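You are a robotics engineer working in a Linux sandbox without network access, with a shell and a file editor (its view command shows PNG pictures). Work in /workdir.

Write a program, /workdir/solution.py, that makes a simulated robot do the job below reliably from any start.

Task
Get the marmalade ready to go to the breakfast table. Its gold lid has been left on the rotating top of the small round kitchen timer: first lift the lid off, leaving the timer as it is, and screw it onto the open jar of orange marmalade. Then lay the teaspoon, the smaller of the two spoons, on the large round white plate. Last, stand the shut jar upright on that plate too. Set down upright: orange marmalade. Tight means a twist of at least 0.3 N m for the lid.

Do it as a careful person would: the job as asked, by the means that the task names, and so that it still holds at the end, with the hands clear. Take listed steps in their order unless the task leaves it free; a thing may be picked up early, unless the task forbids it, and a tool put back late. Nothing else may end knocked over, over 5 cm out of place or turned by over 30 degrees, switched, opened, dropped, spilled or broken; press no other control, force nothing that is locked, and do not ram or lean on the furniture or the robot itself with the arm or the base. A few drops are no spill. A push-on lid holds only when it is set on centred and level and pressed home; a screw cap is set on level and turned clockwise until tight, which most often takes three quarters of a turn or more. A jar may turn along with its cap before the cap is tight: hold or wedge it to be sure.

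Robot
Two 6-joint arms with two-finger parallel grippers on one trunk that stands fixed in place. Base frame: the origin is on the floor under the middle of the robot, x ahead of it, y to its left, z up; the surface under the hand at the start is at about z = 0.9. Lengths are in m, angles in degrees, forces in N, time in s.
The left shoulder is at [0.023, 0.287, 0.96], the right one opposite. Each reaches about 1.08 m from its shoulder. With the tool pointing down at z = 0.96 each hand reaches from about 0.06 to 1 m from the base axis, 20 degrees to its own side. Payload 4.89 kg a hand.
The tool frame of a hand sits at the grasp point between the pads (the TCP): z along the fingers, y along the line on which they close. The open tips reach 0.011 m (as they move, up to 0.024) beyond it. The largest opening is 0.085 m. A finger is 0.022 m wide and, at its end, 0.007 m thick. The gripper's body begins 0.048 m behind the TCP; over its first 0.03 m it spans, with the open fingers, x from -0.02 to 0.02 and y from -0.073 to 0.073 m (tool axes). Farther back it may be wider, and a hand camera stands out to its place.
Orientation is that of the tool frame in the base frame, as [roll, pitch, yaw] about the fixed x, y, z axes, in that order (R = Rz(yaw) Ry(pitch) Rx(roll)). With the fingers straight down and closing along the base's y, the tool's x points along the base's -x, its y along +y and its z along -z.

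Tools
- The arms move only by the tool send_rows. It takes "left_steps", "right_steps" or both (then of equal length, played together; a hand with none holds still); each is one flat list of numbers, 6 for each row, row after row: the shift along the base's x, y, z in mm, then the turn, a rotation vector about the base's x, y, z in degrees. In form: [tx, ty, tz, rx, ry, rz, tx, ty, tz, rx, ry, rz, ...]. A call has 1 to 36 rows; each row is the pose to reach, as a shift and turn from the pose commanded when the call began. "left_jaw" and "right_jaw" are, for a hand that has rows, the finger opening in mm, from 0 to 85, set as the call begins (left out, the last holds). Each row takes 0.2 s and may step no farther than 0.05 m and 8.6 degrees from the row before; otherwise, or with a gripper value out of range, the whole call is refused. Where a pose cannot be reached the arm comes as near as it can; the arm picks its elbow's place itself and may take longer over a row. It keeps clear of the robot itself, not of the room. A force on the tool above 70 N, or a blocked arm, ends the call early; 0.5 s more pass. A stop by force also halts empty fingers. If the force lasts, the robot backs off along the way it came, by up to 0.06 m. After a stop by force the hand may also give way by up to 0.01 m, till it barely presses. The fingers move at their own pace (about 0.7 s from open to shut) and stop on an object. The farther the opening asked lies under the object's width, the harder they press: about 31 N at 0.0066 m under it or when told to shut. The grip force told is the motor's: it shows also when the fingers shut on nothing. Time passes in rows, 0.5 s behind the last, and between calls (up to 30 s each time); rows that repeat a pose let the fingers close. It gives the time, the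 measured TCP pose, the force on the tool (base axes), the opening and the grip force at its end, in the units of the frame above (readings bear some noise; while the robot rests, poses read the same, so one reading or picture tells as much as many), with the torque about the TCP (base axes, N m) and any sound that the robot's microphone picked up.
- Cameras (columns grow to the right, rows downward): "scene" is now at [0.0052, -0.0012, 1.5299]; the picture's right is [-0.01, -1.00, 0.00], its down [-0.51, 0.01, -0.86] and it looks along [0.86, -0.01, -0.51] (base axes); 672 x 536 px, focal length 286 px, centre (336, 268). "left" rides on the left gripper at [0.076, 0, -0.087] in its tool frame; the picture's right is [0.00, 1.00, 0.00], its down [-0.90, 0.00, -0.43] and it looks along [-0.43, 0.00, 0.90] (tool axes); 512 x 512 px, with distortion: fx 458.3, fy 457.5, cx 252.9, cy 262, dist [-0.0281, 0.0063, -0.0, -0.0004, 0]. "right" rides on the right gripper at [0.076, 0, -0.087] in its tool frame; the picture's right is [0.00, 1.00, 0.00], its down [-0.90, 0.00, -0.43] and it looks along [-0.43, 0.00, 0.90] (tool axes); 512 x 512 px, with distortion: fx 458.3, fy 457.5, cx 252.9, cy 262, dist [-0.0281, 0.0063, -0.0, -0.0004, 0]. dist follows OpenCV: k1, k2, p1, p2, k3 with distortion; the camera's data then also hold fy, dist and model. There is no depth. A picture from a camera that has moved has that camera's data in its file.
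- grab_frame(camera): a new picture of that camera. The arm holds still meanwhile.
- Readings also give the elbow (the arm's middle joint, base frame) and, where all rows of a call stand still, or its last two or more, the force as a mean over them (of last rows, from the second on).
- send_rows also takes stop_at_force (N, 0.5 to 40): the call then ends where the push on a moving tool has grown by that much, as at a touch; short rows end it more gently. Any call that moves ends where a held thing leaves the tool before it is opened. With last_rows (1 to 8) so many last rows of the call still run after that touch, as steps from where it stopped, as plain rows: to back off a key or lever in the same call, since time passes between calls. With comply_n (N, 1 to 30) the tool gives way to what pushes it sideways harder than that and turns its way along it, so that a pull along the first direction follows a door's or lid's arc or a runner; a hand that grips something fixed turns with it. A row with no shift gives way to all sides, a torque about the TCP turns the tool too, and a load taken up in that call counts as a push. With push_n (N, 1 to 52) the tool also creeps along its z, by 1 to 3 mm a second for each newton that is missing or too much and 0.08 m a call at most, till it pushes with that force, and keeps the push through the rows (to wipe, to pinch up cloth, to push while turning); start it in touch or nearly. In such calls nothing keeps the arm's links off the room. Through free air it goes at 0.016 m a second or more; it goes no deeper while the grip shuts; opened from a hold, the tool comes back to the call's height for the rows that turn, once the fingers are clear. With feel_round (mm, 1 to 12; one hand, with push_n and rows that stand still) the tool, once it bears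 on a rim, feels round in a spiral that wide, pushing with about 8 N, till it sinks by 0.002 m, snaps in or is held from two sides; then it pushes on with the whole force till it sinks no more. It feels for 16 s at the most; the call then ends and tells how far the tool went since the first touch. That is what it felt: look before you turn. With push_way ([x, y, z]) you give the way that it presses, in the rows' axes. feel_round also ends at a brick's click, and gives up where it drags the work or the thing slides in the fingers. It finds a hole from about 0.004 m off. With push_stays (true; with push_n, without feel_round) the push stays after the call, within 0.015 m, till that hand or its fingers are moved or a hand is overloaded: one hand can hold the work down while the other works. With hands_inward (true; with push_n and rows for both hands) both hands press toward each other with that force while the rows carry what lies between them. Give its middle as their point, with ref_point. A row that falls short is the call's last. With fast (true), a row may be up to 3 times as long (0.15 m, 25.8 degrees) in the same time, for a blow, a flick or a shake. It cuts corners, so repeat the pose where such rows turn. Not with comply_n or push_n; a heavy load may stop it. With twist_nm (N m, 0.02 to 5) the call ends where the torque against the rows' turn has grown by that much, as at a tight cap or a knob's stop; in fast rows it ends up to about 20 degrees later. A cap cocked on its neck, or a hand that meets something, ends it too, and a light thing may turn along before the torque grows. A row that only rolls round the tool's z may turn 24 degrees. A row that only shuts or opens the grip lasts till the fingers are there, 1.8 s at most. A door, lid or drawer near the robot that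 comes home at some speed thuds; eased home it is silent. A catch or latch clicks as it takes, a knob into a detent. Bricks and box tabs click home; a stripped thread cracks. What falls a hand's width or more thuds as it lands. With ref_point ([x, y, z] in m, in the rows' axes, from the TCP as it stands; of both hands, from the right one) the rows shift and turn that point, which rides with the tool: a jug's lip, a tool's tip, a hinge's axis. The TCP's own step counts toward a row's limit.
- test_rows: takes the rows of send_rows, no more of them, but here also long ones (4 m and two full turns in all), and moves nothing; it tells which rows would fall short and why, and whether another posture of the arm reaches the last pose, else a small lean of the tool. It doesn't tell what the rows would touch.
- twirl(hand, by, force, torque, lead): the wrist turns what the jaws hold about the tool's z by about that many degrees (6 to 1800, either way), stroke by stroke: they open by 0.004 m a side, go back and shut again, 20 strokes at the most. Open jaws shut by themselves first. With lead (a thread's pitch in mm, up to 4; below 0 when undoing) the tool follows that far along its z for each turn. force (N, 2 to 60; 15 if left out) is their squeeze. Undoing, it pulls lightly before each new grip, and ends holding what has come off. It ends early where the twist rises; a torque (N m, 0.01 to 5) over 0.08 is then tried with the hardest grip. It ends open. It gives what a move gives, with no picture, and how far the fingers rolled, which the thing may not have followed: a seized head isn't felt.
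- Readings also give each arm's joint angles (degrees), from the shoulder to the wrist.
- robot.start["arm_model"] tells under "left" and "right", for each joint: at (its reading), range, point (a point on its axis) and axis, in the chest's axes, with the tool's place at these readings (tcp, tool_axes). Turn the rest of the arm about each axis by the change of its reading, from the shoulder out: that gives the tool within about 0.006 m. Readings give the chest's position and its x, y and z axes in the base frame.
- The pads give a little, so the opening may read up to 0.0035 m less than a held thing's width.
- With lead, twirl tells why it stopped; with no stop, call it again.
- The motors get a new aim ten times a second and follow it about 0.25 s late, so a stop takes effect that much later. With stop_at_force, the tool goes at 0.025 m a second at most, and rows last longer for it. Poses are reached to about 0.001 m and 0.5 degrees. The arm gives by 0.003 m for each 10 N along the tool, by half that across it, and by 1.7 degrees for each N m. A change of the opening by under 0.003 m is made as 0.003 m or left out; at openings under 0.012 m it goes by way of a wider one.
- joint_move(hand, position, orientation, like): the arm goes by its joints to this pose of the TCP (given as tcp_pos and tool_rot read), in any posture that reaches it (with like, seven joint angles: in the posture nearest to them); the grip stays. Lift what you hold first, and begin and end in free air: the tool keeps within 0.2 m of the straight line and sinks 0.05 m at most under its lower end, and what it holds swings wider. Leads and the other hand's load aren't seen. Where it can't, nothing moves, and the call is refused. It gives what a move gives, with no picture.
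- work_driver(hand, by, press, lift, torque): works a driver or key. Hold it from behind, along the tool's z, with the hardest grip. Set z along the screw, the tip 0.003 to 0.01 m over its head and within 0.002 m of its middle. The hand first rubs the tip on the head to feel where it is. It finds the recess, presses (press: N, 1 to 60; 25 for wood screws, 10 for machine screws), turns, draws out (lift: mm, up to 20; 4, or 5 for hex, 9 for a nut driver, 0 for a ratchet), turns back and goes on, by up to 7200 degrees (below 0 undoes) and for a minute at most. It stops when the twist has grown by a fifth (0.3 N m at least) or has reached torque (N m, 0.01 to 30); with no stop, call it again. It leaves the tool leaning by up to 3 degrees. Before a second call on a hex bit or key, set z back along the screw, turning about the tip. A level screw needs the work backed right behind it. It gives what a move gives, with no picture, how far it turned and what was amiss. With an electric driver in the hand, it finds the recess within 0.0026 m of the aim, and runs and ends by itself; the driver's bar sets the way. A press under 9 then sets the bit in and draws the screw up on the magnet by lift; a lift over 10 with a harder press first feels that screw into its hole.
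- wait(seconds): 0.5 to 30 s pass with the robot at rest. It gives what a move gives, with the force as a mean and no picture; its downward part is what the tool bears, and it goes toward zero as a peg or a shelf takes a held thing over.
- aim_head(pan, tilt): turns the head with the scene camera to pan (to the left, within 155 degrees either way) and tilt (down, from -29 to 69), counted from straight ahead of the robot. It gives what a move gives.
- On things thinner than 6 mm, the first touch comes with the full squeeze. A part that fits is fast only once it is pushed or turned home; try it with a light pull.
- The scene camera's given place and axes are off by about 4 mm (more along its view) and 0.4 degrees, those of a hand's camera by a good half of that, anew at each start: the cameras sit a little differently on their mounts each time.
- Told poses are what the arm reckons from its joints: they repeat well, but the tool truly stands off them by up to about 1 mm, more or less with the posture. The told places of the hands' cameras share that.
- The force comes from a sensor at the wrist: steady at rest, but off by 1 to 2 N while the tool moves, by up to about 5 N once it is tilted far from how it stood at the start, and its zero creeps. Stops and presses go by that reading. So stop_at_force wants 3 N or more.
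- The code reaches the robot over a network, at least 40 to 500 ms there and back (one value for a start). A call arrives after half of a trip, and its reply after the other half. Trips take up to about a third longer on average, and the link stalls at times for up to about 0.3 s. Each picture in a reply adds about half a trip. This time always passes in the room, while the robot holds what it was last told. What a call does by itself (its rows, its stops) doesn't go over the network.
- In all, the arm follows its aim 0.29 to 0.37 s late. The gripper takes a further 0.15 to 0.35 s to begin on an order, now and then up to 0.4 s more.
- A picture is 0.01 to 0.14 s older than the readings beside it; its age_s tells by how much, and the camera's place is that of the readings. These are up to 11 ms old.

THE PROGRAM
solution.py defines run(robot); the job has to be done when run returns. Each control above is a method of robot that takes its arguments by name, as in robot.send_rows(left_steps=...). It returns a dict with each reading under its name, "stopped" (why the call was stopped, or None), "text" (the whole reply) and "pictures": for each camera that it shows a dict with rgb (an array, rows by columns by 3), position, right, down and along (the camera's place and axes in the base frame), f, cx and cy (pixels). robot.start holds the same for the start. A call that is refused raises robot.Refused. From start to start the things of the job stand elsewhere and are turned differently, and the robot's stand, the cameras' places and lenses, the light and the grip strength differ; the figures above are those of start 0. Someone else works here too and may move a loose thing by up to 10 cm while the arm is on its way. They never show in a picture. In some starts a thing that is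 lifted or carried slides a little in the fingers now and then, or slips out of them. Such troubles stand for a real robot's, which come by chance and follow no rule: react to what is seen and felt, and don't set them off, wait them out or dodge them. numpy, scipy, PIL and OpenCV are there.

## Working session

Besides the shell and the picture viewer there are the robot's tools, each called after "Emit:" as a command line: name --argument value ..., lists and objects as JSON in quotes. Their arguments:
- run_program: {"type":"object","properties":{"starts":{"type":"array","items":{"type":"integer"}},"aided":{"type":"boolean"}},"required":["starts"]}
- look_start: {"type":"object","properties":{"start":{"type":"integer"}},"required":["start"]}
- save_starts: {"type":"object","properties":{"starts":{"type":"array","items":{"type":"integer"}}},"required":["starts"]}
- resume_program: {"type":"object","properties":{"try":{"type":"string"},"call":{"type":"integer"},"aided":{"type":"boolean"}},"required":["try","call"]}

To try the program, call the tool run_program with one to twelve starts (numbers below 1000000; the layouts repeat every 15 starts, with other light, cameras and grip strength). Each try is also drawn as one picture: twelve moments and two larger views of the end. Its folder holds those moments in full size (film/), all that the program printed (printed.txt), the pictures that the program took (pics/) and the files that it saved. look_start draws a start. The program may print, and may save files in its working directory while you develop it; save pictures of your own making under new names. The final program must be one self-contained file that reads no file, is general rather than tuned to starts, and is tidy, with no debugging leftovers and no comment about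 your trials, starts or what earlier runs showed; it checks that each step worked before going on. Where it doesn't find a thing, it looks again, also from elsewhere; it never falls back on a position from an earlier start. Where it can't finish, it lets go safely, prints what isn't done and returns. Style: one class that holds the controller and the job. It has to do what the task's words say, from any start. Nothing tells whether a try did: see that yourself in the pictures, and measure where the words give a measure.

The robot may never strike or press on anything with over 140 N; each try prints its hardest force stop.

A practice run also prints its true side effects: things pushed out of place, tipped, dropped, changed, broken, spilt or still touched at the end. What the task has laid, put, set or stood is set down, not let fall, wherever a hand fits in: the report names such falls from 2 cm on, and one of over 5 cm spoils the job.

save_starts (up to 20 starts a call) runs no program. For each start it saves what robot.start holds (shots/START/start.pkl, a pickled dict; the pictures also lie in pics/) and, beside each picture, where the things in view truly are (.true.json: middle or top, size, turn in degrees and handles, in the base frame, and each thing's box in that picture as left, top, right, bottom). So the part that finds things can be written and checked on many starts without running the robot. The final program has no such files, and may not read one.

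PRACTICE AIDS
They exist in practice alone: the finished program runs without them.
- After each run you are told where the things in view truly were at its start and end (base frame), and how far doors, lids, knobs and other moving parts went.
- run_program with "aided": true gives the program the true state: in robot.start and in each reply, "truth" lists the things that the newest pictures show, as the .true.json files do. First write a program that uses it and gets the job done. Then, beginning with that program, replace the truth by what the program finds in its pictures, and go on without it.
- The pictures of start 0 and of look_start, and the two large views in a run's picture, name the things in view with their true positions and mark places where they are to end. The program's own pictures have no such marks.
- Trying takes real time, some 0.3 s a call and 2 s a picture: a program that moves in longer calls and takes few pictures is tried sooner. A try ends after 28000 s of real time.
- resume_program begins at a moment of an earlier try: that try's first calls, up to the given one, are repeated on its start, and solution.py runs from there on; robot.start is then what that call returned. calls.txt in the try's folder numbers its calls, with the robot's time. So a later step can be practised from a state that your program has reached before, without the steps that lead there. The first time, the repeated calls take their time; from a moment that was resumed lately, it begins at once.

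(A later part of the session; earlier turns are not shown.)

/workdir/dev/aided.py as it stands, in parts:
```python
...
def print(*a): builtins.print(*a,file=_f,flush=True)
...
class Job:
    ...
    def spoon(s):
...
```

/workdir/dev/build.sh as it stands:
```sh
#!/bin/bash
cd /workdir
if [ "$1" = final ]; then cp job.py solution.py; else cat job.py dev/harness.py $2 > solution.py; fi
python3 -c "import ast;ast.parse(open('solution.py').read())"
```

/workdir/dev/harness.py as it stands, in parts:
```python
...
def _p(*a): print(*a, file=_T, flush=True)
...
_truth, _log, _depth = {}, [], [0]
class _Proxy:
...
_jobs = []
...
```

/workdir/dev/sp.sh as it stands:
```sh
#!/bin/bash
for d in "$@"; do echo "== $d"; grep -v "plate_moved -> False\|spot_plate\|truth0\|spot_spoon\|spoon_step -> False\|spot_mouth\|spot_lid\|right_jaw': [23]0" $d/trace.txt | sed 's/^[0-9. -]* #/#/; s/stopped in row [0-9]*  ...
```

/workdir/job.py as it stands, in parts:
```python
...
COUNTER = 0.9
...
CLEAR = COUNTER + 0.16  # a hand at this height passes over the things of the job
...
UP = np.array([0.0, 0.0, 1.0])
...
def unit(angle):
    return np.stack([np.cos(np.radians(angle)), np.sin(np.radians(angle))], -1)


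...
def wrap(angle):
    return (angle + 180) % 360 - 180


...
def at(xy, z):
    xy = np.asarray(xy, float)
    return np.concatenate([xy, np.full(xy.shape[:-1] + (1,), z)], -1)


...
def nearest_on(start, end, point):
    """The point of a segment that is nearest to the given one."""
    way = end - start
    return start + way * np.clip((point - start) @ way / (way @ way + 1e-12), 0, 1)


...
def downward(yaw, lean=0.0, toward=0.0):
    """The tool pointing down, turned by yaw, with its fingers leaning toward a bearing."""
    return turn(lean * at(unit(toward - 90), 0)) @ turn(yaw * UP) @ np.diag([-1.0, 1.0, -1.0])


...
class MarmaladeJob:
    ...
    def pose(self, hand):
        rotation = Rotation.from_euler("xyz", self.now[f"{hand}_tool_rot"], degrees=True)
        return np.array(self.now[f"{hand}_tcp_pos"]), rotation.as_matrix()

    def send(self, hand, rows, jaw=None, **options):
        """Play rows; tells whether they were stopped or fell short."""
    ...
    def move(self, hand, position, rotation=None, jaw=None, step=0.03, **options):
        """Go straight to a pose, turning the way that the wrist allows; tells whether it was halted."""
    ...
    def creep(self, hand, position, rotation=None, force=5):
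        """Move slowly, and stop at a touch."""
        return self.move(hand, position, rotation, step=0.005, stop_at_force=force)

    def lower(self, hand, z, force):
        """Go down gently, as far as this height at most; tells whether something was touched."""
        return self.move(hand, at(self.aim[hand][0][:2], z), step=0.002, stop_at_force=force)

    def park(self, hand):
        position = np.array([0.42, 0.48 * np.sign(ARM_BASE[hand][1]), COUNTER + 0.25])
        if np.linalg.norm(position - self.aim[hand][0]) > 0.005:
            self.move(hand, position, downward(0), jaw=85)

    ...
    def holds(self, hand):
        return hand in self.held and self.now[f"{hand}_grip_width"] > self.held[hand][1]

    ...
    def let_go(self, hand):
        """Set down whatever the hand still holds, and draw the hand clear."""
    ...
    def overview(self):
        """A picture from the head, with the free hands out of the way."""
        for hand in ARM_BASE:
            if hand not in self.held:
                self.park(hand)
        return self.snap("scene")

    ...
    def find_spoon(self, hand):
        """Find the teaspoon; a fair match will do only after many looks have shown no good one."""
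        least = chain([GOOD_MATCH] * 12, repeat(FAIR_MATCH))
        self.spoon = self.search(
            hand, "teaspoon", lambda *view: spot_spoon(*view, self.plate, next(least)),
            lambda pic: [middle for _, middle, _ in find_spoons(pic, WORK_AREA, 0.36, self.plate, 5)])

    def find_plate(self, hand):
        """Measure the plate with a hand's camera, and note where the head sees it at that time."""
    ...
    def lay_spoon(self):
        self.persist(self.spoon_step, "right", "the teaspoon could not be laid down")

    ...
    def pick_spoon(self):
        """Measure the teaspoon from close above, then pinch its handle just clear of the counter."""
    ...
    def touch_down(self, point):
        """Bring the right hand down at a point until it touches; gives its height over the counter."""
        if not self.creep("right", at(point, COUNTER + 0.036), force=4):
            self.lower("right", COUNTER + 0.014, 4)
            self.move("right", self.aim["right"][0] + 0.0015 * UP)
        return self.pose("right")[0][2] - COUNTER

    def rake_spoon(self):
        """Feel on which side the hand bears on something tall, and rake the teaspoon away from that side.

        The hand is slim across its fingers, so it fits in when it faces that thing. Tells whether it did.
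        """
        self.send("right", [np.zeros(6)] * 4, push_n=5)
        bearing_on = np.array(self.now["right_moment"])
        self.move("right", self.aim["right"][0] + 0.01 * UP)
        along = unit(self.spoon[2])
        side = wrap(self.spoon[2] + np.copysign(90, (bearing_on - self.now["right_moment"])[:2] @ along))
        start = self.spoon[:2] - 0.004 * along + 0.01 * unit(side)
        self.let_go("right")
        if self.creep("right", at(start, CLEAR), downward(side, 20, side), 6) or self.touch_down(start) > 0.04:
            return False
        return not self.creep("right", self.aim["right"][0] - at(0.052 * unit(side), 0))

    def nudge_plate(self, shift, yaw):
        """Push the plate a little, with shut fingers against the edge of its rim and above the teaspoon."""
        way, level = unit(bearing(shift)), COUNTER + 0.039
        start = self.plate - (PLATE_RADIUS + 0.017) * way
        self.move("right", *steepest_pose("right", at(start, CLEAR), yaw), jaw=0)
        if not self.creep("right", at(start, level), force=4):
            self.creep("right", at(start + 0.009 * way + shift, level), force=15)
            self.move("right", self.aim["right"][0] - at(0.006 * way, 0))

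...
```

```bash
cd /workdir && python - <<'E'
s=open('job.py').read()
old=s[s.index('    def rake_spoon(self):'):s.index('    def nudge_plate(self')]
new='''    def rake_spoon(self):
        """Feel where the hand bears on something tall; if beside the teaspoon, rake the teaspoon away.

        The hand is slim across its fingers, so it fits in when it faces that thing. Tells whether it did.
        """
        self.send("right", [np.zeros(6)] * 4, push_n=5)
        moment = np.array(self.now["right_moment"])
        self.move("right", self.aim["right"][0] + 0.01 * UP)
        off_axis = wrap(bearing(moment - self.now["right_moment"]) + 90 - self.spoon[2])
        if abs(abs(off_axis) - 90) > 50:
            return False
        side = wrap(self.spoon[2] + np.copysign(90, off_axis))
        start = self.spoon[:2] - 0.004 * unit(self.spoon[2]) + 0.01 * unit(side)
        self.let_go("right")
        return (not self.creep("right", at(start, CLEAR), downward(side, 20, side), force=6)
                and self.touch_down(start) < 0.04
                and not self.creep("right", self.aim["right"][0] - at(0.052 * unit(side), 0)))

'''
s=s.replace(old,new)
open('job.py','w').write(s)
E
awk 'length>110' job.py
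cat > dev/x14.py <<'E'
_mug = []
_note = _Proxy.note
def _note2(s, r):
    for x in r.get('truth') or []:
        if x['name'] == 'mug' and abs(x['yaw'] + 125) < 20:
            if not _mug or np.linalg.norm(np.subtract(x['centre'], _mug[-1])) > 0.0015:
                _mug.append(np.array(x['centre'])); _p('MUG', x['centre'], x['yaw'])
    _note(s, r)
_Proxy.note = _note2
_bearing = bearing
def bearing(v):
    b = _bearing(v)
    if sys._getframe(1).f_code.co_name == 'rake_spoon': _p('MOMENT', np.round(v, 2), 'to', round(wrap(b + 90)), 'true', round(_bearing(_mug[-1][:2] + 0.019 * unit(55) - _jobs[0].pose('right')[0][:2])))
    return b
def _main(robot):
    rng = np.random.default_rng()
    j = MarmaladeJob(robot); j.now.update(robot.aim_head(pan=0, tilt=42))
    j.overview()
    j.last_seen['jar'] = np.array(_truth['orange marmalade jar']['centre'][:2]); j.timer = np.array(_truth['kitchen timer']['centre'][:2])
    def aside(point): raise RuntimeError('ASIDE wanted')
    j.move_jar_aside = aside
    j.find_plate('right')
    for _ in range(4):
        j.find_spoon('right')
        if j.pick_spoon():
            mug = _mug[-1][:2] + 0.019 * unit(55)
            while True:
                beta, d, a = rng.uniform(90, 185), rng.uniform(0.03, 0.066), rng.uniform(-0.04, 0.04)
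                yaw = wrap(beta + 90 + 180 * rng.integers(2))
                p = mug + (0.039 + d) * unit(beta) + a * unit(beta + 90)
                if abs(yaw) < 130 and np.linalg.norm(nearest_on(p - 0.08 * unit(yaw), p + 0.08 * unit(yaw), j.plate) - j.plate) > 0.16: break
            j.move('right', at(j.aim['right'][0][:2], COUNTER + 0.066), step=0.015)
            out = p + 0.06 * unit(beta)
            j.move('right', at(out, COUNTER + 0.08), downward(yaw), step=0.015)
            j.move('right', at(p - 0.007 * unit(beta + 180), COUNTER + 0.05), downward(yaw, 25, beta + 180), step=0.01)
            if j.holds('right'):
                j.lower('right', COUNTER + 0.015, 3)
                j.held.pop('right'); j.send('right', [np.zeros(6)] * 3, 18)
                j.last_seen['teaspoon'] = p
                j.let_go('right'); j.park('right')
                _p('PLACED beta', round(beta), 'd', round(d, 3), 'a', round(a, 3))
                break
        j.let_go('right'); j.park('right')
    j.blocked_grips = 0
    try: j.lay_spoon(); print('laid')
    except RuntimeError as e: print(e)
    j.overview()
E
dev/build.sh dev dev/x14.py
```

```text
(no output)
```

Emit:
run_program --starts '[226,227,228,231,233,237,239,248]' --aided true

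```text
start 226: the program ran to its end; ended at 242 s after 84 calls; force stops 0; side effects: none; picture: runs/056_start226/film.png
truly, at the start (base frame, m): orange marmalade jar middle [0.596, 0.056, 0.951], turned -51.0 degrees; teaspoon middle [0.609, -0.226, 0.907], turned -115.0 degrees; dinner plate middle [0.807, 0.04, 0.912], turned 90.0 degrees; kitchen timer middle [0.659, 0.302, 0.917], turned -100.0 degrees; lid middle [0.659, 0.302, 0.964], turned -100.0 degrees; dial middle [0.659, 0.302, 0.948], turned to 0.0 degrees (shut 0.0, open 355.0)
truly, at the end (base frame, m): orange marmalade jar middle [0.596, 0.056, 0.951], turned -51.0 degrees; teaspoon middle [0.782, 0.007, 0.913], turned 143.0 degrees; dinner plate middle [0.807, 0.04, 0.912], turned 90.0 degrees; kitchen timer middle [0.659, 0.302, 0.917], turned -100.0 degrees; tumbler middle [0.65, -0.47, 0.946], turned -90.0 degrees; lid middle [0.659, 0.302, 0.964], turned -100.0 degrees; dial middle [0.659, 0.302, 0.948], turned to 0.0 degrees (shut 0.0, open 355.0); dish brush middle [0.78, -0.5, 0.92], turned -82.0 degrees
truly, parts that move: dial turns from 0 (shut) to 355 (open) degrees: 0 at the start, 0 to 0 on the way, 0 at the end; kettle lid turns from 0 (shut) to 82 (open) degrees: -0 at the start, -0 to -0 on the way, -0 at the end; kettle switch turns from 0 (shut) to 14 (open) degrees: 0 at the start, 0 to 0 on the way, 0 at the end; food cupboard door turns from 0 (shut) to 100 (open) degrees: 0 at the start, 0 to 0 on the way, 0 at the end; cutlery drawer slides from 0 (shut) to 400 (open) mm: 0 at the start, 0 to 0 on the way, 0 at the end
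laid

start 227: the program ran to its end; ended at 199 s after 80 calls; force stops 0; side effects: none; picture: runs/056_start227/film.png
truly, at the start (base frame, m): orange marmalade jar middle [0.576, -0.028, 0.951], turned -76.0 degrees; teaspoon middle [0.632, -0.275, 0.907], turned -179.0 degrees; dinner plate middle [0.85, 0.01, 0.912], turned -90.0 degrees; kitchen timer middle [0.709, 0.227, 0.917], turned 62.0 degrees; lid middle [0.709, 0.227, 0.964], turned 62.0 degrees; dial middle [0.709, 0.227, 0.948], turned to 0.0 degrees (shut 0.0, open 355.0); tumbler middle [0.7, -0.52, 0.946], turned -90.0 degrees; mug middle [0.84, -0.32, 0.947], turned -125.0 degrees; cutlery drawer middle [0.709, 0.2, 0.754], slid to 0.0 (shut 0.0, open 0.4)
truly, at the end (base frame, m): orange marmalade jar middle [0.576, -0.028, 0.951], turned -76.0 degrees; teaspoon middle [0.81, -0.019, 0.917], turned -46.0 degrees; dinner plate middle [0.85, 0.01, 0.912], turned -90.0 degrees; kitchen timer middle [0.709, 0.227, 0.917], turned 62.0 degrees; tumbler middle [0.7, -0.52, 0.946], turned -90.0 degrees; lid middle [0.709, 0.227, 0.964], turned 62.0 degrees; dial middle [0.709, 0.227, 0.948], turned to 0.0 degrees (shut 0.0, open 355.0)
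truly, parts that move: dial turns from 0 (shut) to 355 (open) degrees: 0 at the start, 0 to 0 on the way, 0 at the end; cutlery drawer slides from 0 (shut) to 400 (open) mm: 0 at the start, 0 to 0 on the way, 0 at the end; kettle lid turns from 0 (shut) to 82 (open) degrees: -0 at the start, -0 to -0 on the way, -0 at the end; kettle switch turns from 0 (shut) to 14 (open) degrees: 0 at the start, 0 to 0 on the way, 0 at the end; food cupboard door turns from 0 (shut) to 100 (open) degrees: 0 at the start, 0 to 0 on the way, 0 at the end
laid

start 228: the program ran to its end; ended at 244 s after 84 calls; force stops 0; side effects: none; picture: runs/056_start228/film.png
truly, at the start (base frame, m): orange marmalade jar middle [0.555, -0.029, 0.951], turned 153.0 degrees; teaspoon middle [0.597, -0.22, 0.907], turned 46.0 degrees; dinner plate middle [0.8, 0.01, 0.912], turned -90.0 degrees; kitchen timer middle [0.54, 0.231, 0.917], turned -23.0 degrees; lid middle [0.54, 0.231, 0.964], turned -23.0 degrees; dial middle [0.54, 0.231, 0.948], turned to 0.0 degrees (shut 0.0, open 355.0)
truly, at the end (base frame, m): orange marmalade jar middle [0.555, -0.029, 0.951], turned 153.0 degrees; teaspoon middle [0.772, -0.025, 0.915], turned 137.0 degrees; dinner plate middle [0.8, 0.01, 0.912], turned -90.0 degrees; kitchen timer middle [0.54, 0.231, 0.917], turned -23.0 degrees; tumbler middle [0.65, -0.52, 0.946], turned -90.0 degrees; lid middle [0.54, 0.231, 0.964], turned -23.0 degrees; dial middle [0.54, 0.231, 0.948], turned to 0.0 degrees (shut 0.0, open 355.0); dish brush middle [0.78, -0.55, 0.92], turned -82.0 degrees
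truly, parts that move: dial turns from 0 (shut) to 355 (open) degrees: 0 at the start, 0 to 0 on the way, 0 at the end; kettle lid turns from 0 (shut) to 82 (open) degrees: -0 at the start, -0 to -0 on the way, -0 at the end; kettle switch turns from 0 (shut) to 14 (open) degrees: 0 at the start, 0 to 0 on the way, 0 at the end; food cupboard door turns from 0 (shut) to 100 (open) degrees: 0 at the start, 0 to 0 on the way, 0 at the end; cutlery drawer slides from 0 (shut) to 400 (open) mm: 0 at the start, 0 to 0 on the way, 0 at the end
laid

start 231: the program ran to its end; ended at 218 s after 83 calls; force stops 0; side effects: none; picture: runs/056_start231/film.png
truly, at the start (base frame, m): orange marmalade jar middle [0.572, 0.012, 0.951], turned -131.0 degrees; teaspoon middle [0.646, -0.27, 0.907], turned 118.0 degrees; dinner plate middle [0.85, 0.01, 0.912], turned -90.0 degrees; kitchen timer middle [0.719, 0.273, 0.917], turned -65.0 degrees; lid middle [0.719, 0.273, 0.964], turned -65.0 degrees; dial middle [0.719, 0.273, 0.948], turned to 0.0 degrees (shut 0.0, open 355.0); spoon middle [0.855, 0.385, 0.909], turned -16.0 degrees; cereal bowl middle [0.915, 0.265, 0.934], turned -90.0 degrees; mug middle [0.84, -0.32, 0.947], turned -125.0 degrees; tumbler middle [0.7, -0.52, 0.946], turned -90.0 degrees
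truly, at the end (base frame, m): orange marmalade jar middle [0.572, 0.012, 0.951], turned -131.0 degrees; teaspoon middle [0.82, -0.024, 0.913], turned -45.0 degrees; dinner plate middle [0.85, 0.01, 0.912], turned -90.0 degrees; kitchen timer middle [0.719, 0.273, 0.917], turned -65.0 degrees; tumbler middle [0.7, -0.52, 0.946], turned -90.0 degrees; lid middle [0.719, 0.273, 0.964], turned -65.0 degrees; dial middle [0.719, 0.273, 0.948], turned to 0.0 degrees (shut 0.0, open 355.0)
truly, parts that move: dial turns from 0 (shut) to 355 (open) degrees: 0 at the start, 0 to 0 on the way, 0 at the end; kettle lid turns from 0 (shut) to 82 (open) degrees: -0 at the start, -0 to -0 on the way, -0 at the end; kettle switch turns from 0 (shut) to 14 (open) degrees: 0 at the start, 0 to 0 on the way, 0 at the end; food cupboard door turns from 0 (shut) to 100 (open) degrees: 0 at the start, 0 to 0 on the way, 0 at the end; cutlery drawer slides from 0 (shut) to 400 (open) mm: 0 at the start, 0 to 0 on the way, 0 at the end
laid

start 233: the program ran to its end; ended at 312 s after 117 calls; force stops 0; side effects: none; picture: runs/056_start233/film.png
truly, at the start (base frame, m): orange marmalade jar middle [0.585, 0.029, 0.951], turned -118.0 degrees; teaspoon middle [0.697, -0.206, 0.907], turned 119.0 degrees; dinner plate middle [0.85, 0.06, 0.912], turned -90.0 degrees; kitchen timer middle [0.756, 0.274, 0.917], turned 95.0 degrees; lid middle [0.756, 0.274, 0.964], turned 95.0 degrees; dial middle [0.756, 0.274, 0.948], turned to 0.0 degrees (shut 0.0, open 355.0); tumbler middle [0.7, -0.47, 0.946], turned -90.0 degrees; mug middle [0.84, -0.27, 0.947], turned -125.0 degrees
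truly, at the end (base frame, m): orange marmalade jar middle [0.585, 0.029, 0.951], turned -118.0 degrees; teaspoon middle [0.817, 0.029, 0.913], turned -51.0 degrees; dinner plate middle [0.85, 0.06, 0.912], turned -90.0 degrees; kitchen timer middle [0.756, 0.274, 0.917], turned 95.0 degrees; tumbler middle [0.7, -0.47, 0.946], turned -90.0 degrees; lid middle [0.756, 0.274, 0.964], turned 95.0 degrees; dial middle [0.756, 0.274, 0.948], turned to 0.0 degrees (shut 0.0, open 355.0)
truly, parts that move: dial turns from 0 (shut) to 355 (open) degrees: 0 at the start, 0 to 0 on the way, 0 at the end; kettle lid turns from 0 (shut) to 82 (open) degrees: -0 at the start, -0 to -0 on the way, -0 at the end; kettle switch turns from 0 (shut) to 14 (open) degrees: 0 at the start, 0 to 0 on the way, 0 at the end; cutlery drawer slides from 0 (shut) to 400 (open) mm: 0 at the start, 0 to 0 on the way, 0 at the end
laid

start 237: the program ran to its end; ended at 361 s after 142 calls; force stops 0; side effects: none; picture: runs/056_start237/film.png
truly, at the start (base frame, m): orange marmalade jar middle [0.576, 0.048, 0.951], turned -15.0 degrees; teaspoon middle [0.796, -0.164, 0.907], turned 8.0 degrees; dinner plate middle [0.852, 0.021, 0.912], turned 91.0 degrees; kitchen timer middle [0.619, 0.174, 0.917], turned 120.0 degrees; lid middle [0.619, 0.174, 0.964], turned 120.0 degrees; dial middle [0.619, 0.174, 0.948], turned to 0.0 degrees (shut 0.0, open 355.0); mug middle [0.84, -0.32, 0.947], turned -125.0 degrees; tumbler middle [0.7, -0.52, 0.946], turned -90.0 degrees
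truly, at the end (base frame, m): orange marmalade jar middle [0.576, 0.048, 0.951], turned -15.0 degrees; teaspoon middle [0.821, -0.011, 0.913], turned 139.0 degrees; dinner plate middle [0.852, 0.021, 0.912], turned 91.0 degrees; kitchen timer middle [0.619, 0.174, 0.917], turned 120.0 degrees; tumbler middle [0.7, -0.52, 0.946], turned -90.0 degrees; lid middle [0.619, 0.174, 0.964], turned 120.0 degrees; dial middle [0.619, 0.174, 0.948], turned to 0.0 degrees (shut 0.0, open 355.0)
truly, parts that move: dial turns from 0 (shut) to 355 (open) degrees: 0 at the start, 0 to 0 on the way, 0 at the end; kettle lid turns from 0 (shut) to 82 (open) degrees: -0 at the start, -0 to -0 on the way, -0 at the end; kettle switch turns from 0 (shut) to 14 (open) degrees: 0 at the start, 0 to 0 on the way, 0 at the end; cutlery drawer slides from 0 (shut) to 400 (open) mm: 0 at the start, 0 to 0 on the way, 0 at the end
laid

start 239: the program ran to its end; ended at 333 s after 122 calls; force stops 0; side effects: none; picture: runs/056_start239/film.png
truly, at the start (base frame, m): orange marmalade jar middle [0.573, 0.029, 0.951], turned 114.0 degrees; teaspoon middle [0.612, -0.234, 0.907], turned -72.0 degrees; dinner plate middle [0.876, 0.026, 0.912], turned 180.0 degrees; kitchen timer middle [0.792, 0.261, 0.917], turned -170.0 degrees; lid middle [0.792, 0.261, 0.964], turned -170.0 degrees; dial middle [0.792, 0.261, 0.948], turned to 0.0 degrees (shut 0.0, open 355.0); mug middle [0.84, -0.32, 0.947], turned -125.0 degrees; cutlery drawer middle [0.709, 0.2, 0.754], slid to 0.0 (shut 0.0, open 0.4); cereal bowl middle [0.915, 0.265, 0.934], turned -90.0 degrees
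truly, at the end (base frame, m): orange marmalade jar middle [0.573, 0.029, 0.951], turned 114.0 degrees; teaspoon middle [0.845, 0.003, 0.917], turned -31.0 degrees; dinner plate middle [0.876, 0.026, 0.912], turned 180.0 degrees; kitchen timer middle [0.792, 0.261, 0.917], turned -170.0 degrees; tumbler middle [0.7, -0.52, 0.946], turned -90.0 degrees
truly, parts that move: dial turns from 0 (shut) to 355 (open) degrees: 0 at the start, 0 to 0 on the way, 0 at the end; cutlery drawer slides from 0 (shut) to 400 (open) mm: 0 at the start, 0 to 0 on the way, 0 at the end; kettle lid turns from 0 (shut) to 82 (open) degrees: -0 at the start, -0 to -0 on the way, -0 at the end; kettle switch turns from 0 (shut) to 14 (open) degrees: 0 at the start, 0 to 0 on the way, 0 at the end; food cupboard door turns from 0 (shut) to 100 (open) degrees: 0 at the start, 0 to 0 on the way, 0 at the end
laid

start 248: the program ran to its end; ended at 377 s after 149 calls; force stops 0; side effects: none; picture: runs/056_start248/film.png
truly, at the start (base frame, m): orange marmalade jar middle [0.585, 0.029, 0.951], turned -118.0 degrees; teaspoon middle [0.697, -0.206, 0.907], turned 119.0 degrees; dinner plate middle [0.85, 0.06, 0.912], turned -90.0 degrees; kitchen timer middle [0.756, 0.274, 0.917], turned 95.0 degrees; lid middle [0.756, 0.274, 0.964], turned 95.0 degrees; dial middle [0.756, 0.274, 0.948], turned to 0.0 degrees (shut 0.0, open 355.0)
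truly, at the end (base frame, m): orange marmalade jar middle [0.585, 0.029, 0.951], turned -118.0 degrees; teaspoon middle [0.823, 0.026, 0.913], turned -41.0 degrees; dinner plate middle [0.85, 0.06, 0.912], turned -90.0 degrees; kitchen timer middle [0.756, 0.274, 0.917], turned 95.0 degrees; tumbler middle [0.7, -0.47, 0.946], turned -90.0 degrees; lid middle [0.756, 0.274, 0.964], turned 95.0 degrees; dial middle [0.756, 0.274, 0.948], turned to 0.0 degrees (shut 0.0, open 355.0)
truly, parts that move: dial turns from 0 (shut) to 355 (open) degrees: 0 at the start, 0 to 0 on the way, 0 at the end; kettle lid turns from 0 (shut) to 82 (open) degrees: -0 at the start, -0 to -0 on the way, -0 at the end; kettle switch turns from 0 (shut) to 14 (open) degrees: 0 at the start, 0 to 0 on the way, 0 at the end; cutlery drawer slides from 0 (shut) to 400 (open) mm: 0 at the start, 0 to 0 on the way, 0 at the end; utensil drawer slides from 0 (shut) to 400 (open) mm: 0 at the start, 0 to 0 on the way, 0 at the end
laid
```

```bash
cd /workdir && for d in runs/056_*; do echo "== $d"; sed -n '/PLACED/,$p' $d/trace.txt | grep -E "PLACED|MUG|MOMENT|touch_down|rake_spoon|pick_spoon|nudge|set_on_plate|spoon_step -> True|left the|'stop_at_force': [56]" | sed 's/^[0-9. -]* #/#/; s/ pic[0-9]*//; s/stopped in row [0-9]* ([a-z]* hand)://; s/ F \[.*Mz [-0-9.]*//; s/^ *//' | cut -c1-90 | tr '\n' '|'; echo; done
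```

```text
== runs/056_start226
PLACED beta 162 d 0.033 a 0.009|#39 touch_down -> 0.0864|MOMENT [-0.07 -0.19  0.  ] to -20 true -8|#47 touch_down -> 0.0269|#48 rake_spoon -> True|#48 pick_spoon -> False|#63 touch_down -> 0.0246|#65 pick_spoon -> True|#73 set_on_plate -> True|#82 spoon_step -> True|
== runs/056_start227
PLACED beta 154 d 0.05 a -0.04|#38 touch_down -> 0.0535|MOMENT [-0.16  0.    0.06] to -90 true -50|#41 rake_spoon -> False|#41 pick_spoon -> False|#58 touch_down -> 0.0259|#60 pick_spoon -> True|#69 set_on_plate -> True|#78 spoon_step -> True|
== runs/056_start228
PLACED beta 164 d 0.047 a -0.029|#38 touch_down -> 0.0700|MOMENT [-0.07 -0.22  0.03] to -18 true -37|#47 touch_down -> 0.0270|#48 rake_spoon -> True|#48 pick_spoon -> False|#63 touch_down -> 0.0250|#65 pick_spoon -> True|#73 set_on_plate -> True|#82 spoon_step -> True|
== runs/056_start231
PLACED beta 121 d 0.032 a 0.038|#38 touch_down -> 0.0757|MOMENT [-0.14 -0.07 -0.02] to -63 true -28|#46 touch_down -> 0.0271|#47 rake_spoon -> True|#47 pick_spoon -> False|#62 touch_down -> 0.0249|#64 pick_spoon -> True|#72 set_on_plate -> True|#81 spoon_step -> True|
== runs/056_start233
PLACED beta 136 d 0.065 a 0.01|#71 touch_down -> 0.0325|#73 pick_spoon -> True|#79 t223.6 right {'stop_at_force': 3} tcp [0.8109, 0.0293, 0.9418] w 0.0 STOP  the held th|#81 set_on_plate -> False|#96 touch_down -> 0.0350|#98 pick_spoon -> True|#106 set_on_plate -> True|#115 spoon_step -> True|
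== runs/056_start237
PLACED beta 150 d 0.04 a -0.007|#38 touch_down -> 0.0790|MOMENT [-0.07 -0.1   0.01] to -35 true -35|#46 touch_down -> 0.0270|#47 rake_spoon -> True|#47 pick_spoon -> False|#62 touch_down -> 0.0245|#64 pick_spoon -> True|#65 t173.5 right {} tcp [0.7493, -0.2245, 0.9655] w 0.0 STOP  the held thing left the tool|#81 touch_down -> 0.0286|#83 pick_spoon -> True|#91 set_on_plate -> True|#104 touch_down -> 0.0452|#106 pick_spoon -> True|#107 t279.4 right {} tcp [0.8713, -0.055, 0.966] w 0.0 STOP  the held thing left the tool |#121 touch_down -> 0.0459|#123 pick_spoon -> True|#131 set_on_plate -> True|#140 spoon_step -> True|
== runs/056_start239
PLACED beta 183 d 0.06 a 0.0|MUG [0.847, -0.319, 0.947] -126.0|#57 touch_down -> 0.0377|#59 pick_spoon -> False|#75 touch_down -> 0.0334|MOMENT [-0.09 -0.24  0.01] to -21 true 5|#84 touch_down -> 0.0269|#85 rake_spoon -> True|#85 pick_spoon -> False|#100 touch_down -> 0.0246|#102 pick_spoon -> True|#111 set_on_plate -> True|#120 spoon_step -> True|
== runs/056_start248
PLACED beta 150 d 0.034 a -0.031|#57 touch_down -> 0.0768|MOMENT [ 0.01 -0.15  0.05] to 4 true -55|#63 touch_down -> 0.1151|#63 rake_spoon -> False|#63 pick_spoon -> False|#75 touch_down -> 0.0763|MOMENT [-0.15 -0.05  0.05] to -72 true -56|#81 touch_down -> 0.1147|#81 rake_spoon -> False|#81 pick_spoon -> False|#93 touch_down -> 0.1101|MOMENT [ 0.01 -0.02  0.  ] to 27 true -40|#96 rake_spoon -> False|#96 pick_spoon -> False|#108 touch_down -> 0.1133|MOMENT [-0.12 -0.07 -0.01] to -60 true -42|#114 touch_down -> 0.1145|#114 rake_spoon -> False|#114 pick_spoon -> False|#128 touch_down -> 0.0255|#130 pick_spoon -> True|#138 set_on_plate -> True|#147 spoon_step -> True|
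```

```bash
cd /workdir && ls && ls dev && wc -l job.py solution.py && cat dev/build.sh
```

```text
dev
job.py
ov.py
ov2.py
pics
runs
shots
solution.py
start0
aided.py
base.py
brief.sh
build.sh
data.py
e1.py
e2.py
e3.py
e4.py
e5.py
e6.py
e_all.py
e_fj.py
e_fj2.py
e_gap.py
e_it.py
e_j.py
e_over.py
e_pl.py
e_plan.py
e_prof.py
e_rim.py
e_rim10.py
e_rim11.py
e_rim12.py
e_rim13.py
e_rim14.py
e_rim15.py
e_rim16.py
e_rim2.py
e_rim3.py
e_rim4.py
e_rim5.py
e_rim6.py
e_rim7.py
e_rim8.py
e_rim9.py
e_sl.py
e_sp3.py
e_sp4.py
e_sp5.py
fitjar.py
harness.py
job_a.py
job_b.py
job_c.py
job_rim.py
job_v10.py
job_v11.py
job_v12.py
job_v2.py
job_v3.py
job_v4.py
job_v5.py
job_v6.py
job_v7.py
job_v8.py
job_v9.py
m_sl.py
mont.py
right.py
rim.png
rim_t.py
showlog.py
sp.py
sp.sh
sum.sh
t1.py
t10.py
t2.py
t3.py
t4.py
t5.py
t6.py
t7.py
t8.py
t9.py
vis.py
x1.py
x10.py
x11.py
x12.py
x13.py
x14.py
x2.py
x3.py
x4.py
x5.py
x6.py
x7.py
x8.py
x9.py
y1.py
y2.py
  1059 job.py
  1164 solution.py
  2223 total
#!/bin/bash
cd /workdir
if [ "$1" = final ]; then cp job.py solution.py; else cat job.py dev/harness.py $2 > solution.py; fi
python3 -c "import ast;ast.parse(open('solution.py').read())"
```

```bash
cd /workdir && sed -n 1,380p job.py
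```

```text
"""Screw the lid onto the marmalade jar, then put the teaspoon and the jar on the plate."""
from itertools import chain, product, repeat

import cv2
import numpy as np
from scipy import ndimage, optimize
from scipy.spatial.transform import Rotation

# Lengths are in metres, angles in degrees.
COUNTER = 0.9
JAR_RADIUS, OPEN_HEIGHT, SHUT_HEIGHT = 0.036, 0.103, 0.1065
GRIP_DEPTH, MASS_DEPTH = 0.034, 0.058  # under the shut jar's top: where it is gripped, and its centre of mass
LID_RADIUS, LID_HEIGHT = 0.0304, 0.014
PLATE_RADIUS, PLATE_HEIGHT, WELL_RADIUS, WELL_FLOOR = 0.134, 0.025, 0.073, 0.006
SPOON_LENGTH, SPOON_LEVEL = 0.14, COUNTER + 0.009
TIGHT = 0.5  # N m, well over the twist that is asked for

ARM_BASE = {"left": np.array([0.06, 0.42]), "right": np.array([0.06, -0.42])}
HAND_CAMERA = np.array([0.076, 0.0, -0.087])
HAND, FINGERS = (-0.045, 0.105, 0.067), (-0.011, 0.011, 0.025)  # outlines: least x, most x, most y
SIGHT = np.array([-0.31, 0.0, 0.95])  # a line of sight that passes clear of the fingers
CLEAR = COUNTER + 0.16  # a hand at this height passes over the things of the job
CARRY = PLATE_HEIGHT + 0.013  # how far the jar is lifted
WORK_AREA = np.array([0.7, 0.0])  # the middle of the counter that the arms reach
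SWEEP = [np.array([x, y]) for y in (0.0, -0.2, 0.2, -0.4, 0.4) for x in (0.55, 0.77)]
CROSSING = 0.22  # how far a hand may work in the other hand's half
GOOD_MATCH, FAIR_MATCH = 1.15, 0.93  # scores of the teaspoon's shape
TRIES = 10
UP = np.array([0.0, 0.0, 1.0])


# ---------------------------------------------------------------- geometry

def unit(angle):
    return np.stack([np.cos(np.radians(angle)), np.sin(np.radians(angle))], -1)


def bearing(vector):
    return float(np.degrees(np.arctan2(vector[1], vector[0])))


def wrap(angle):
    return (angle + 180) % 360 - 180


def apart(a, b):
    """The level distance between two points."""
    return float(np.linalg.norm(a[:2] - b[:2]))


def at(xy, z):
    xy = np.asarray(xy, float)
    return np.concatenate([xy, np.full(xy.shape[:-1] + (1,), z)], -1)


def grid(span, step):
    ticks = np.arange(-round(span / step), round(span / step) + 1) * step
    return np.stack(np.meshgrid(ticks, ticks, indexing="ij"), -1)


def nearest_on(start, end, point):
    """The point of a segment that is nearest to the given one."""
    way = end - start
    return start + way * np.clip((point - start) @ way / (way @ way + 1e-12), 0, 1)


def route(start, end, obstacle, berth):
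    """Level waypoints from start to end that give an obstacle a berth."""
    gap = nearest_on(start, end, obstacle) - obstacle
    if np.linalg.norm(gap) >= min(berth, apart(start, obstacle), apart(end, obstacle)) - 0.002:
        return [end]
    return [obstacle + 1.2 * berth * unit(bearing(gap)), end]


def way_to(start, end, obstacle, berth, short):
    """The waypoints of the detour round an obstacle, if any, and the point this far short of the end."""
    detour = route(start, end, obstacle, berth)[:-1]
    last = detour[-1] if detour else start
    return detour, end + min(apart(last, end), short) * unit(bearing(last - end))


def turn(vector):
    return Rotation.from_rotvec(vector, degrees=True).as_matrix()


def downward(yaw, lean=0.0, toward=0.0):
    """The tool pointing down, turned by yaw, with its fingers leaning toward a bearing."""
    return turn(lean * at(unit(toward - 90), 0)) @ turn(yaw * UP) @ np.diag([-1.0, 1.0, -1.0])


def yaw_of(rotation):
    return wrap(bearing(rotation[:, 1]) - 90)


def clearance(outline, position, yaw, point):
    """The level distance of a point from a part of the downward tool."""
    back, front, side = outline
    x, y, _ = at(point - position, 0) @ downward(yaw)
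    return np.hypot(max(back - x, x - front, 0), max(abs(y) - side, 0))


def arm_pan(hand, position, rotation):
    """The bearing of the plane in which the arm bends at this pose."""
    wrist = (position - 0.242 * rotation[:, 2])[:2] - ARM_BASE[hand]
    offset = np.degrees(np.arcsin(min(0.133 / np.linalg.norm(wrist), 1)))
    return bearing(wrist) + np.sign(ARM_BASE[hand][1]) * offset


def reaches(hand, position, rotation):
    outward = at(unit(arm_pan(hand, position, rotation)), 0)
    link = np.cross(rotation[:, 2], np.cross(UP, outward))
    wrist = position - 0.242 * rotation[:, 2] - 0.1 * link / np.linalg.norm(link)
    span = wrist - at(ARM_BASE[hand], 0.96)
    return np.hypot(span @ outward, span[2]) < 0.8


def in_area(hand, place):
    """Whether a place is on the part of the counter where this hand works."""
    return np.all(abs(place - WORK_AREA) < (0.31, 0.5)) and np.sign(ARM_BASE[hand][1]) * place[1] > -CROSSING


def steepest_pose(hand, point, yaw, offset=(0.0, 0.0, 0.0)):
    """The least leaning pose within reach that has the point at this offset in the tool frame."""
    for lean in range(0, 46, 2):
        rotation = downward(yaw, lean, bearing(point[:2] - ARM_BASE[hand]))
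        position = point - rotation @ offset
        if reaches(hand, position, rotation):
            break
    return position, rotation


def approach(position, rotation):
    """The places from which the hand comes to a pose along its fingers: high above, then close behind."""
    behind = position - 0.09 * rotation[:, 2]
    return at(behind[:2], CLEAR + 0.03), behind


def handy(position, rotation):
    """Whether the left hand can come to this pose at the jar and leave it, clear of the counter."""
    above, _ = approach(position, rotation)
    return (rotation[2, 2] < -0.45 and abs(rotation[2, 1]) < 0.4
            and (position + rotation @ HAND_CAMERA)[2] > COUNTER + 0.065
            and abs(yaw_of(rotation) - arm_pan("left", position, rotation)) < 160
            and reaches("left", position, rotation) and reaches("left", above, rotation))


def righting_plans(top, axis, place):
    """Ways to take the jar across its body and set it down at a place: (merit, grip pose, last pose).

    Standing it up is best; next best is to lay it with its lid toward the arm, ready to be stood up.
    A lying jar is taken at its centre of mass, or it would swivel in the fingers.
    """
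    tilt = Rotation.align_vectors([axis], [UP])[0].as_matrix()
    if axis[2] > 0.7:
        depth, slants = GRIP_DEPTH, (40, 50, 25, -40)
    else:
        depth, slants = MASS_DEPTH, (-60, -75, 90, -90, 105, -105, 120, -120)
    wanted = at(unit(bearing(ARM_BASE["left"] - place)), 5)
    endings = [(tilt.T, at(place, COUNTER + SHUT_HEIGHT - depth)),
               (np.eye(3), at(place, COUNTER + JAR_RADIUS))]
    for slant, yaw in product(slants, range(0, 360, 10)):
        rotation = tilt @ downward(yaw, slant, yaw)
        grip = top - depth * axis - 0.006 * rotation[:, 2]
        if not handy(grip, rotation):
            continue
        effort = abs(rotation[2, 1]) + abs(abs(slant) - 40) / 200 + abs(yaw_of(rotation)) / 1000
        for (righted, end), spin in product(endings, range(-135, 136, 45)):
            change = turn(spin * UP) @ righted
            if handy(end, change @ rotation):
                merit = wanted @ change @ axis - effort - abs(spin) / 500
                yield merit, (grip, rotation), (end, change @ rotation)


# ---------------------------------------------------------------- pictures

def project(pic, points):
    """The columns and rows at which the picture shows these points."""
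    axes = np.float32([pic["right"], pic["down"], pic["along"]])
    x, y, depth = np.moveaxis(np.float32(points - pic["position"]) @ axes.T, -1, 0)
    x, y = x / np.maximum(depth, 1e-3), y / np.maximum(depth, 1e-3)
    k1, k2, p1, p2, k3 = np.float32(pic.get("dist", np.zeros(5)))
    r = np.minimum(x * x + y * y, 2)
    column = pic["cx"] + pic["f"] * (x * k + 2 * p1 * x * y + p2 * (r + 2 * x * x))
    row = pic["cy"] + pic.get("fy", pic["f"]) * (y * k + 2 * p2 * x * y + p1 * (r + 2 * y * y))
    return np.float32(np.stack([column, row], -1))


def sample(pic, image, points):
    """The image's values where the picture shows these points; NaN outside of it."""
    return cv2.remap(image, project(pic, points), None, cv2.INTER_LINEAR, borderValue=np.nan)


def on_level(pic, point, z):
    """Where the line of sight through a point meets a level."""
    ray = point - pic["position"]
    return pic["position"] + ray * (z - pic["position"][2]) / ray[..., 2:]


def blur(image, sigma=0.8):
    return cv2.GaussianBlur(np.float32(image), (0, 0), sigma)


def goldness(pic):
    r, g, b = cv2.split(blur(pic["rgb"]))
    return np.clip(np.minimum(g - b, 2.2 * g - 1.1 * r - 0.6 * b) / (r + g + b + 40), -0.08, 0.16)


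def orangeness(pic):
    r, g, b = cv2.split(blur(pic["rgb"]))
    return np.minimum(1.2 * (g - b), r - g) / (r + g + b + 40)


def whiteness(pic):
    return np.log(blur(pic["rgb"]).min(2) + 15)


def peaks(scores, spacing, count):
    tops = np.argwhere(scores == ndimage.maximum_filter(scores, spacing))
    return [tuple(top) for top in tops[np.argsort(-scores[tuple(tops.T)])[:count]]]


def find_discs(pic, image, radius, z, middle=WORK_AREA, span=0.5, count=3):
    """The level discs that stand out most in the image, best first."""
    step = min(radius / 8, 0.005)
    places = middle + grid(span + 1.5 * radius, step)
    flat = np.nan_to_num(sample(pic, image - np.median(image), at(places, z)))
    ring = np.linalg.norm(grid(1.45 * radius, step), axis=-1) / radius
    disc, around = ring < 0.95, (ring > 1.1) & (ring < 1.45)
    scores = cv2.filter2D(flat, -1, np.float32(disc / disc.sum() - around / around.sum()))
    scores[np.abs(places - middle).max(-1) > span] = -np.inf
    return [places[top] for top in peaks(scores, 13, count)]


def fit_arcs(pic, arcs, guess, span, fine=0.0002, depth=0.008):
    """Fit level arcs round a common axis, from coarse to fine; gives the centre and a score.

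    An arc is (image, radius, height over the centre, first angle, last angle). The image is
    higher inside the arc than outside, and angle 0 points away from the camera.
    """
    centre, step, depths = guess, span / 12, 3
    while True:
        step = max(step, fine)
        ray = centre - pic["position"]
        shifts = np.unique(np.linspace(-depth, depth, depths))[:, None] * ray / ray[2]
        tries = (centre + at(grid(span, step), 0).reshape(-1, 1, 3) + shifts).reshape(-1, 1, 3)
        gap = max(step, 1.4 * (ray @ ray) / abs(ray[2]) / pic["f"])
        steps = []
        for image, radius, height, first, last in arcs:
            ways = unit(bearing(ray) + np.arange(first, last + 1, 4))
            inside = sample(pic, image, tries + at((radius - gap) * ways, height))
            outside = sample(pic, image, tries + at((radius + gap) * ways, height))
            steps.append(np.nan_to_num(np.tanh(inside - outside)))
        scores = np.hstack(steps).mean(1)
        centre = tries[scores.argmax(), 0]
        if step <= fine:
            return centre, float(scores.max())
        span, step, depth, depths = 2.5 * step, step / 2.5, 0.7 * depth, 9


def fit_mouth(pic, guess):
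    """The middle of the open jar's mouth near the guess, or None."""
    rgb = blur(pic["rgb"])
    red, log = np.log(rgb[..., 0] + 15) / 0.6, np.log(rgb + 20)
    edges = np.sqrt((cv2.Sobel(log, -1, 1, 0) ** 2 + cv2.Sobel(log, -1, 0, 1) ** 2).sum(2))
    edges = np.minimum(blur(edges, 1.0), 1.2) / 0.6
    arcs = [(red, 0.0247, -0.0005, 112, 248), (red, 0.0247, -0.0205, -60, 60),
            (edges, 0.0275, -0.001, -76, 76)]
    centre, score = fit_arcs(pic, arcs, guess, 0.018)
    return centre if score > 0.35 else None


def fit_lid(pic, guess, levels=None):
    """The middle of the lid's top near the guess, or None. Levels are other heights to try."""
    gold = goldness(pic) / 0.1
    arcs = [(gold, LID_RADIUS - 0.0009, -0.002, -92, 92), (gold, LID_RADIUS, -LID_HEIGHT, 116, 244)]
    guesses = [guess] if levels is None else [on_level(pic, guess, z) for z in levels]
    centre, score = max((fit_arcs(pic, arcs, g, 0.018) for g in guesses), key=lambda fit: fit[1])
    return centre if score > 0.28 else None


def fit_jar(pics, near, span):
    """Fit the shut jar, upright or not, to its gold and orange; gives its top, its axis and a score."""
    lid_rings = [(0.0288, 0.001), (0.0298, LID_HEIGHT)]  # radius, depth under the top
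    filling_rings = [(0.025, LID_HEIGHT), (0.032, 0.03), (0.032, 0.102)]
    parts = [np.vstack([at(radius * unit(np.arange(0, 360, 15)), -depth) for radius, depth in rings])
             for rings in (lid_rings, filling_rings)]
    evidence = [(np.clip((goldness(pic) - 0.06) / 0.04, -1, 1),
                 np.clip((orangeness(pic) - np.maximum(goldness(pic), 0) - 0.05) / 0.04, -0.1, 1))
                for pic in pics]

    def tilted(lean):
        angle = 1500 * np.linalg.norm(lean)
        return turn(at(unit(bearing(lean)), 0) * (90 if angle > 55 else angle))

    def misfit(pose):
        top, tilt, score = pose[:3], tilted(pose[3:]), 0
        for pic, images in zip(pics, evidence):
            canvas = np.zeros(images[0].shape, np.uint8)
            for index in (0, 1) if (top - pic["position"]) @ tilt[:, 2] > 0 else (1, 0):
                outline = cv2.convexHull(project(pic, top + parts[index] @ tilt.T))
                cv2.fillConvexPoly(canvas, np.int32(16 * outline), index + 1, shift=4)
            score += images[0][canvas == 1].sum() + images[1][canvas == 2].sum()
        return -score / len(pics) / 5000

    def refine(pose, size=0.01):
        options = {"initial_simplex": pose + size * np.eye(6, 5), "xatol": 3e-4, "fatol": 1}
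        return optimize.minimize(misfit, pose, method="Nelder-Mead", options=options).x

    places = at(near + grid(span + SHUT_HEIGHT, 0.003), COUNTER + 0.07)
    golden = np.nan_to_num(sample(pics[0], blur(np.maximum(evidence[0][0], 0), 16), places))
    guesses = []
    for lid, lean in product(peaks(golden, 15, 3), grid(0.05, 0.01).reshape(-1, 2)):
        axis = tilted(lean)[:, 2]
        height = COUNTER + 0.1 * axis[2] + JAR_RADIUS * np.hypot(*axis[:2]) + 0.005
        guesses.append(np.append(on_level(pics[0], places[lid], height) + 0.006 * axis, lean))
    best = refine(min(map(refine, sorted(guesses, key=misfit)[:4]), key=misfit), -0.005)
    return best[:3], tilted(best[3:])[:, 2], -misfit(best)


def jar_slid(before, after):
    """Whether the foot of the held jar has shifted by over 5 mm between two of the hand's pictures."""
    foot = orangeness(before)[60:260, 170:350]
    column, row = cv2.minMaxLoc(cv2.matchTemplate(orangeness(after), foot, cv2.TM_CCOEFF_NORMED))[3]
    return np.hypot(column - 170, row - 60) > 15


def spot_jar(pic, near, span):
    top, _, score = fit_jar([pic], near, span)
    return top if score > 0.5 else None


def spot_mouth(pic, near, span):
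    place = find_discs(pic, orangeness(pic), JAR_RADIUS, COUNTER + 0.055, near, span)[0]
    top = fit_mouth(pic, at(place, COUNTER + OPEN_HEIGHT))
    return None if top is None else on_level(pic, top, COUNTER + OPEN_HEIGHT)


def spot_lid(pic, near, span):
    place = find_discs(pic, goldness(pic), LID_RADIUS, COUNTER + 0.07, near, span)[0]
    return fit_lid(pic, at(place, COUNTER + 0.07), COUNTER + np.arange(LID_HEIGHT, 0.135, 0.019))


def spot_plate(pic, near, span):
    white, level = whiteness(pic), COUNTER + PLATE_HEIGHT
    fits = [fit_arcs(pic, [(white, PLATE_RADIUS, 0, 0, 359)], at(place, level), 0.05, 0.0008, 0)
            for place in [near] + find_discs(pic, white, PLATE_RADIUS, level, near, span)]
    centre, score = max(fits, key=lambda fit: fit[1])
    return centre[:2] if score > 0.18 else None


def spoon_masks(step, slack, slant):
    """The handle and the bowl of a spoon that points to the last row, each as a list of masks.

    The masks come in pairs, a part and its surroundings, and the end comes first.
    The slant of the view bends the spoon's image sideways.
    """
    cut = round(0.062 / step)
    u, v = np.moveaxis(grid(0.088, step)[:, cut:-cut], -1, 0)
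    v = v - slant * np.interp(u, [-0.07, -0.04, 0.02, 0.045], [-0.007, -0.006, 0.004, 0.002])
    off_bowl = (np.hypot((u - 0.046) / 0.023, v / 0.0145) - 1) * 0.017
    off_handle = np.maximum(abs(v) - np.interp(u, [-0.068, 0.02], [0.0042, 0.0025]), abs(u + 0.02) - 0.048)
    gap = np.minimum(off_bowl, off_handle) - slack
    inside, around = np.clip(0.5 - gap / slack, 0, 1), (gap > slack) & (gap < slack + 0.007)
    handle = [inside * (u < -0.048), (u < -0.07 - 2 * slack) & (abs(v) < 0.006)]
    bowl = [inside * (u > 0.05), around & (u > 0.069)]
    for side in (v > 0, v < 0):
        bowl += [inside * (side & (u > 0.024)), around & side & (u > 0.024)]
        for middle in (-0.053, -0.023, 0.007):
            zone = abs(u - middle) < 0.015
            handle += [inside * zone, around & side & zone]
    return [[np.float32(mask / mask.sum()) for mask in masks] for masks in (handle, bowl)]


def contrasts(slopes, masks):
    """How much more texture each part has than its surroundings, at every shift of the masks.

    Texture is the mean size of the slopes less the size of their mean, so a mere step has none.
    """
    fields = np.nan_to_num(np.linalg.norm(slopes, axis=0), nan=0.17), *np.nan_to_num(slopes)
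```

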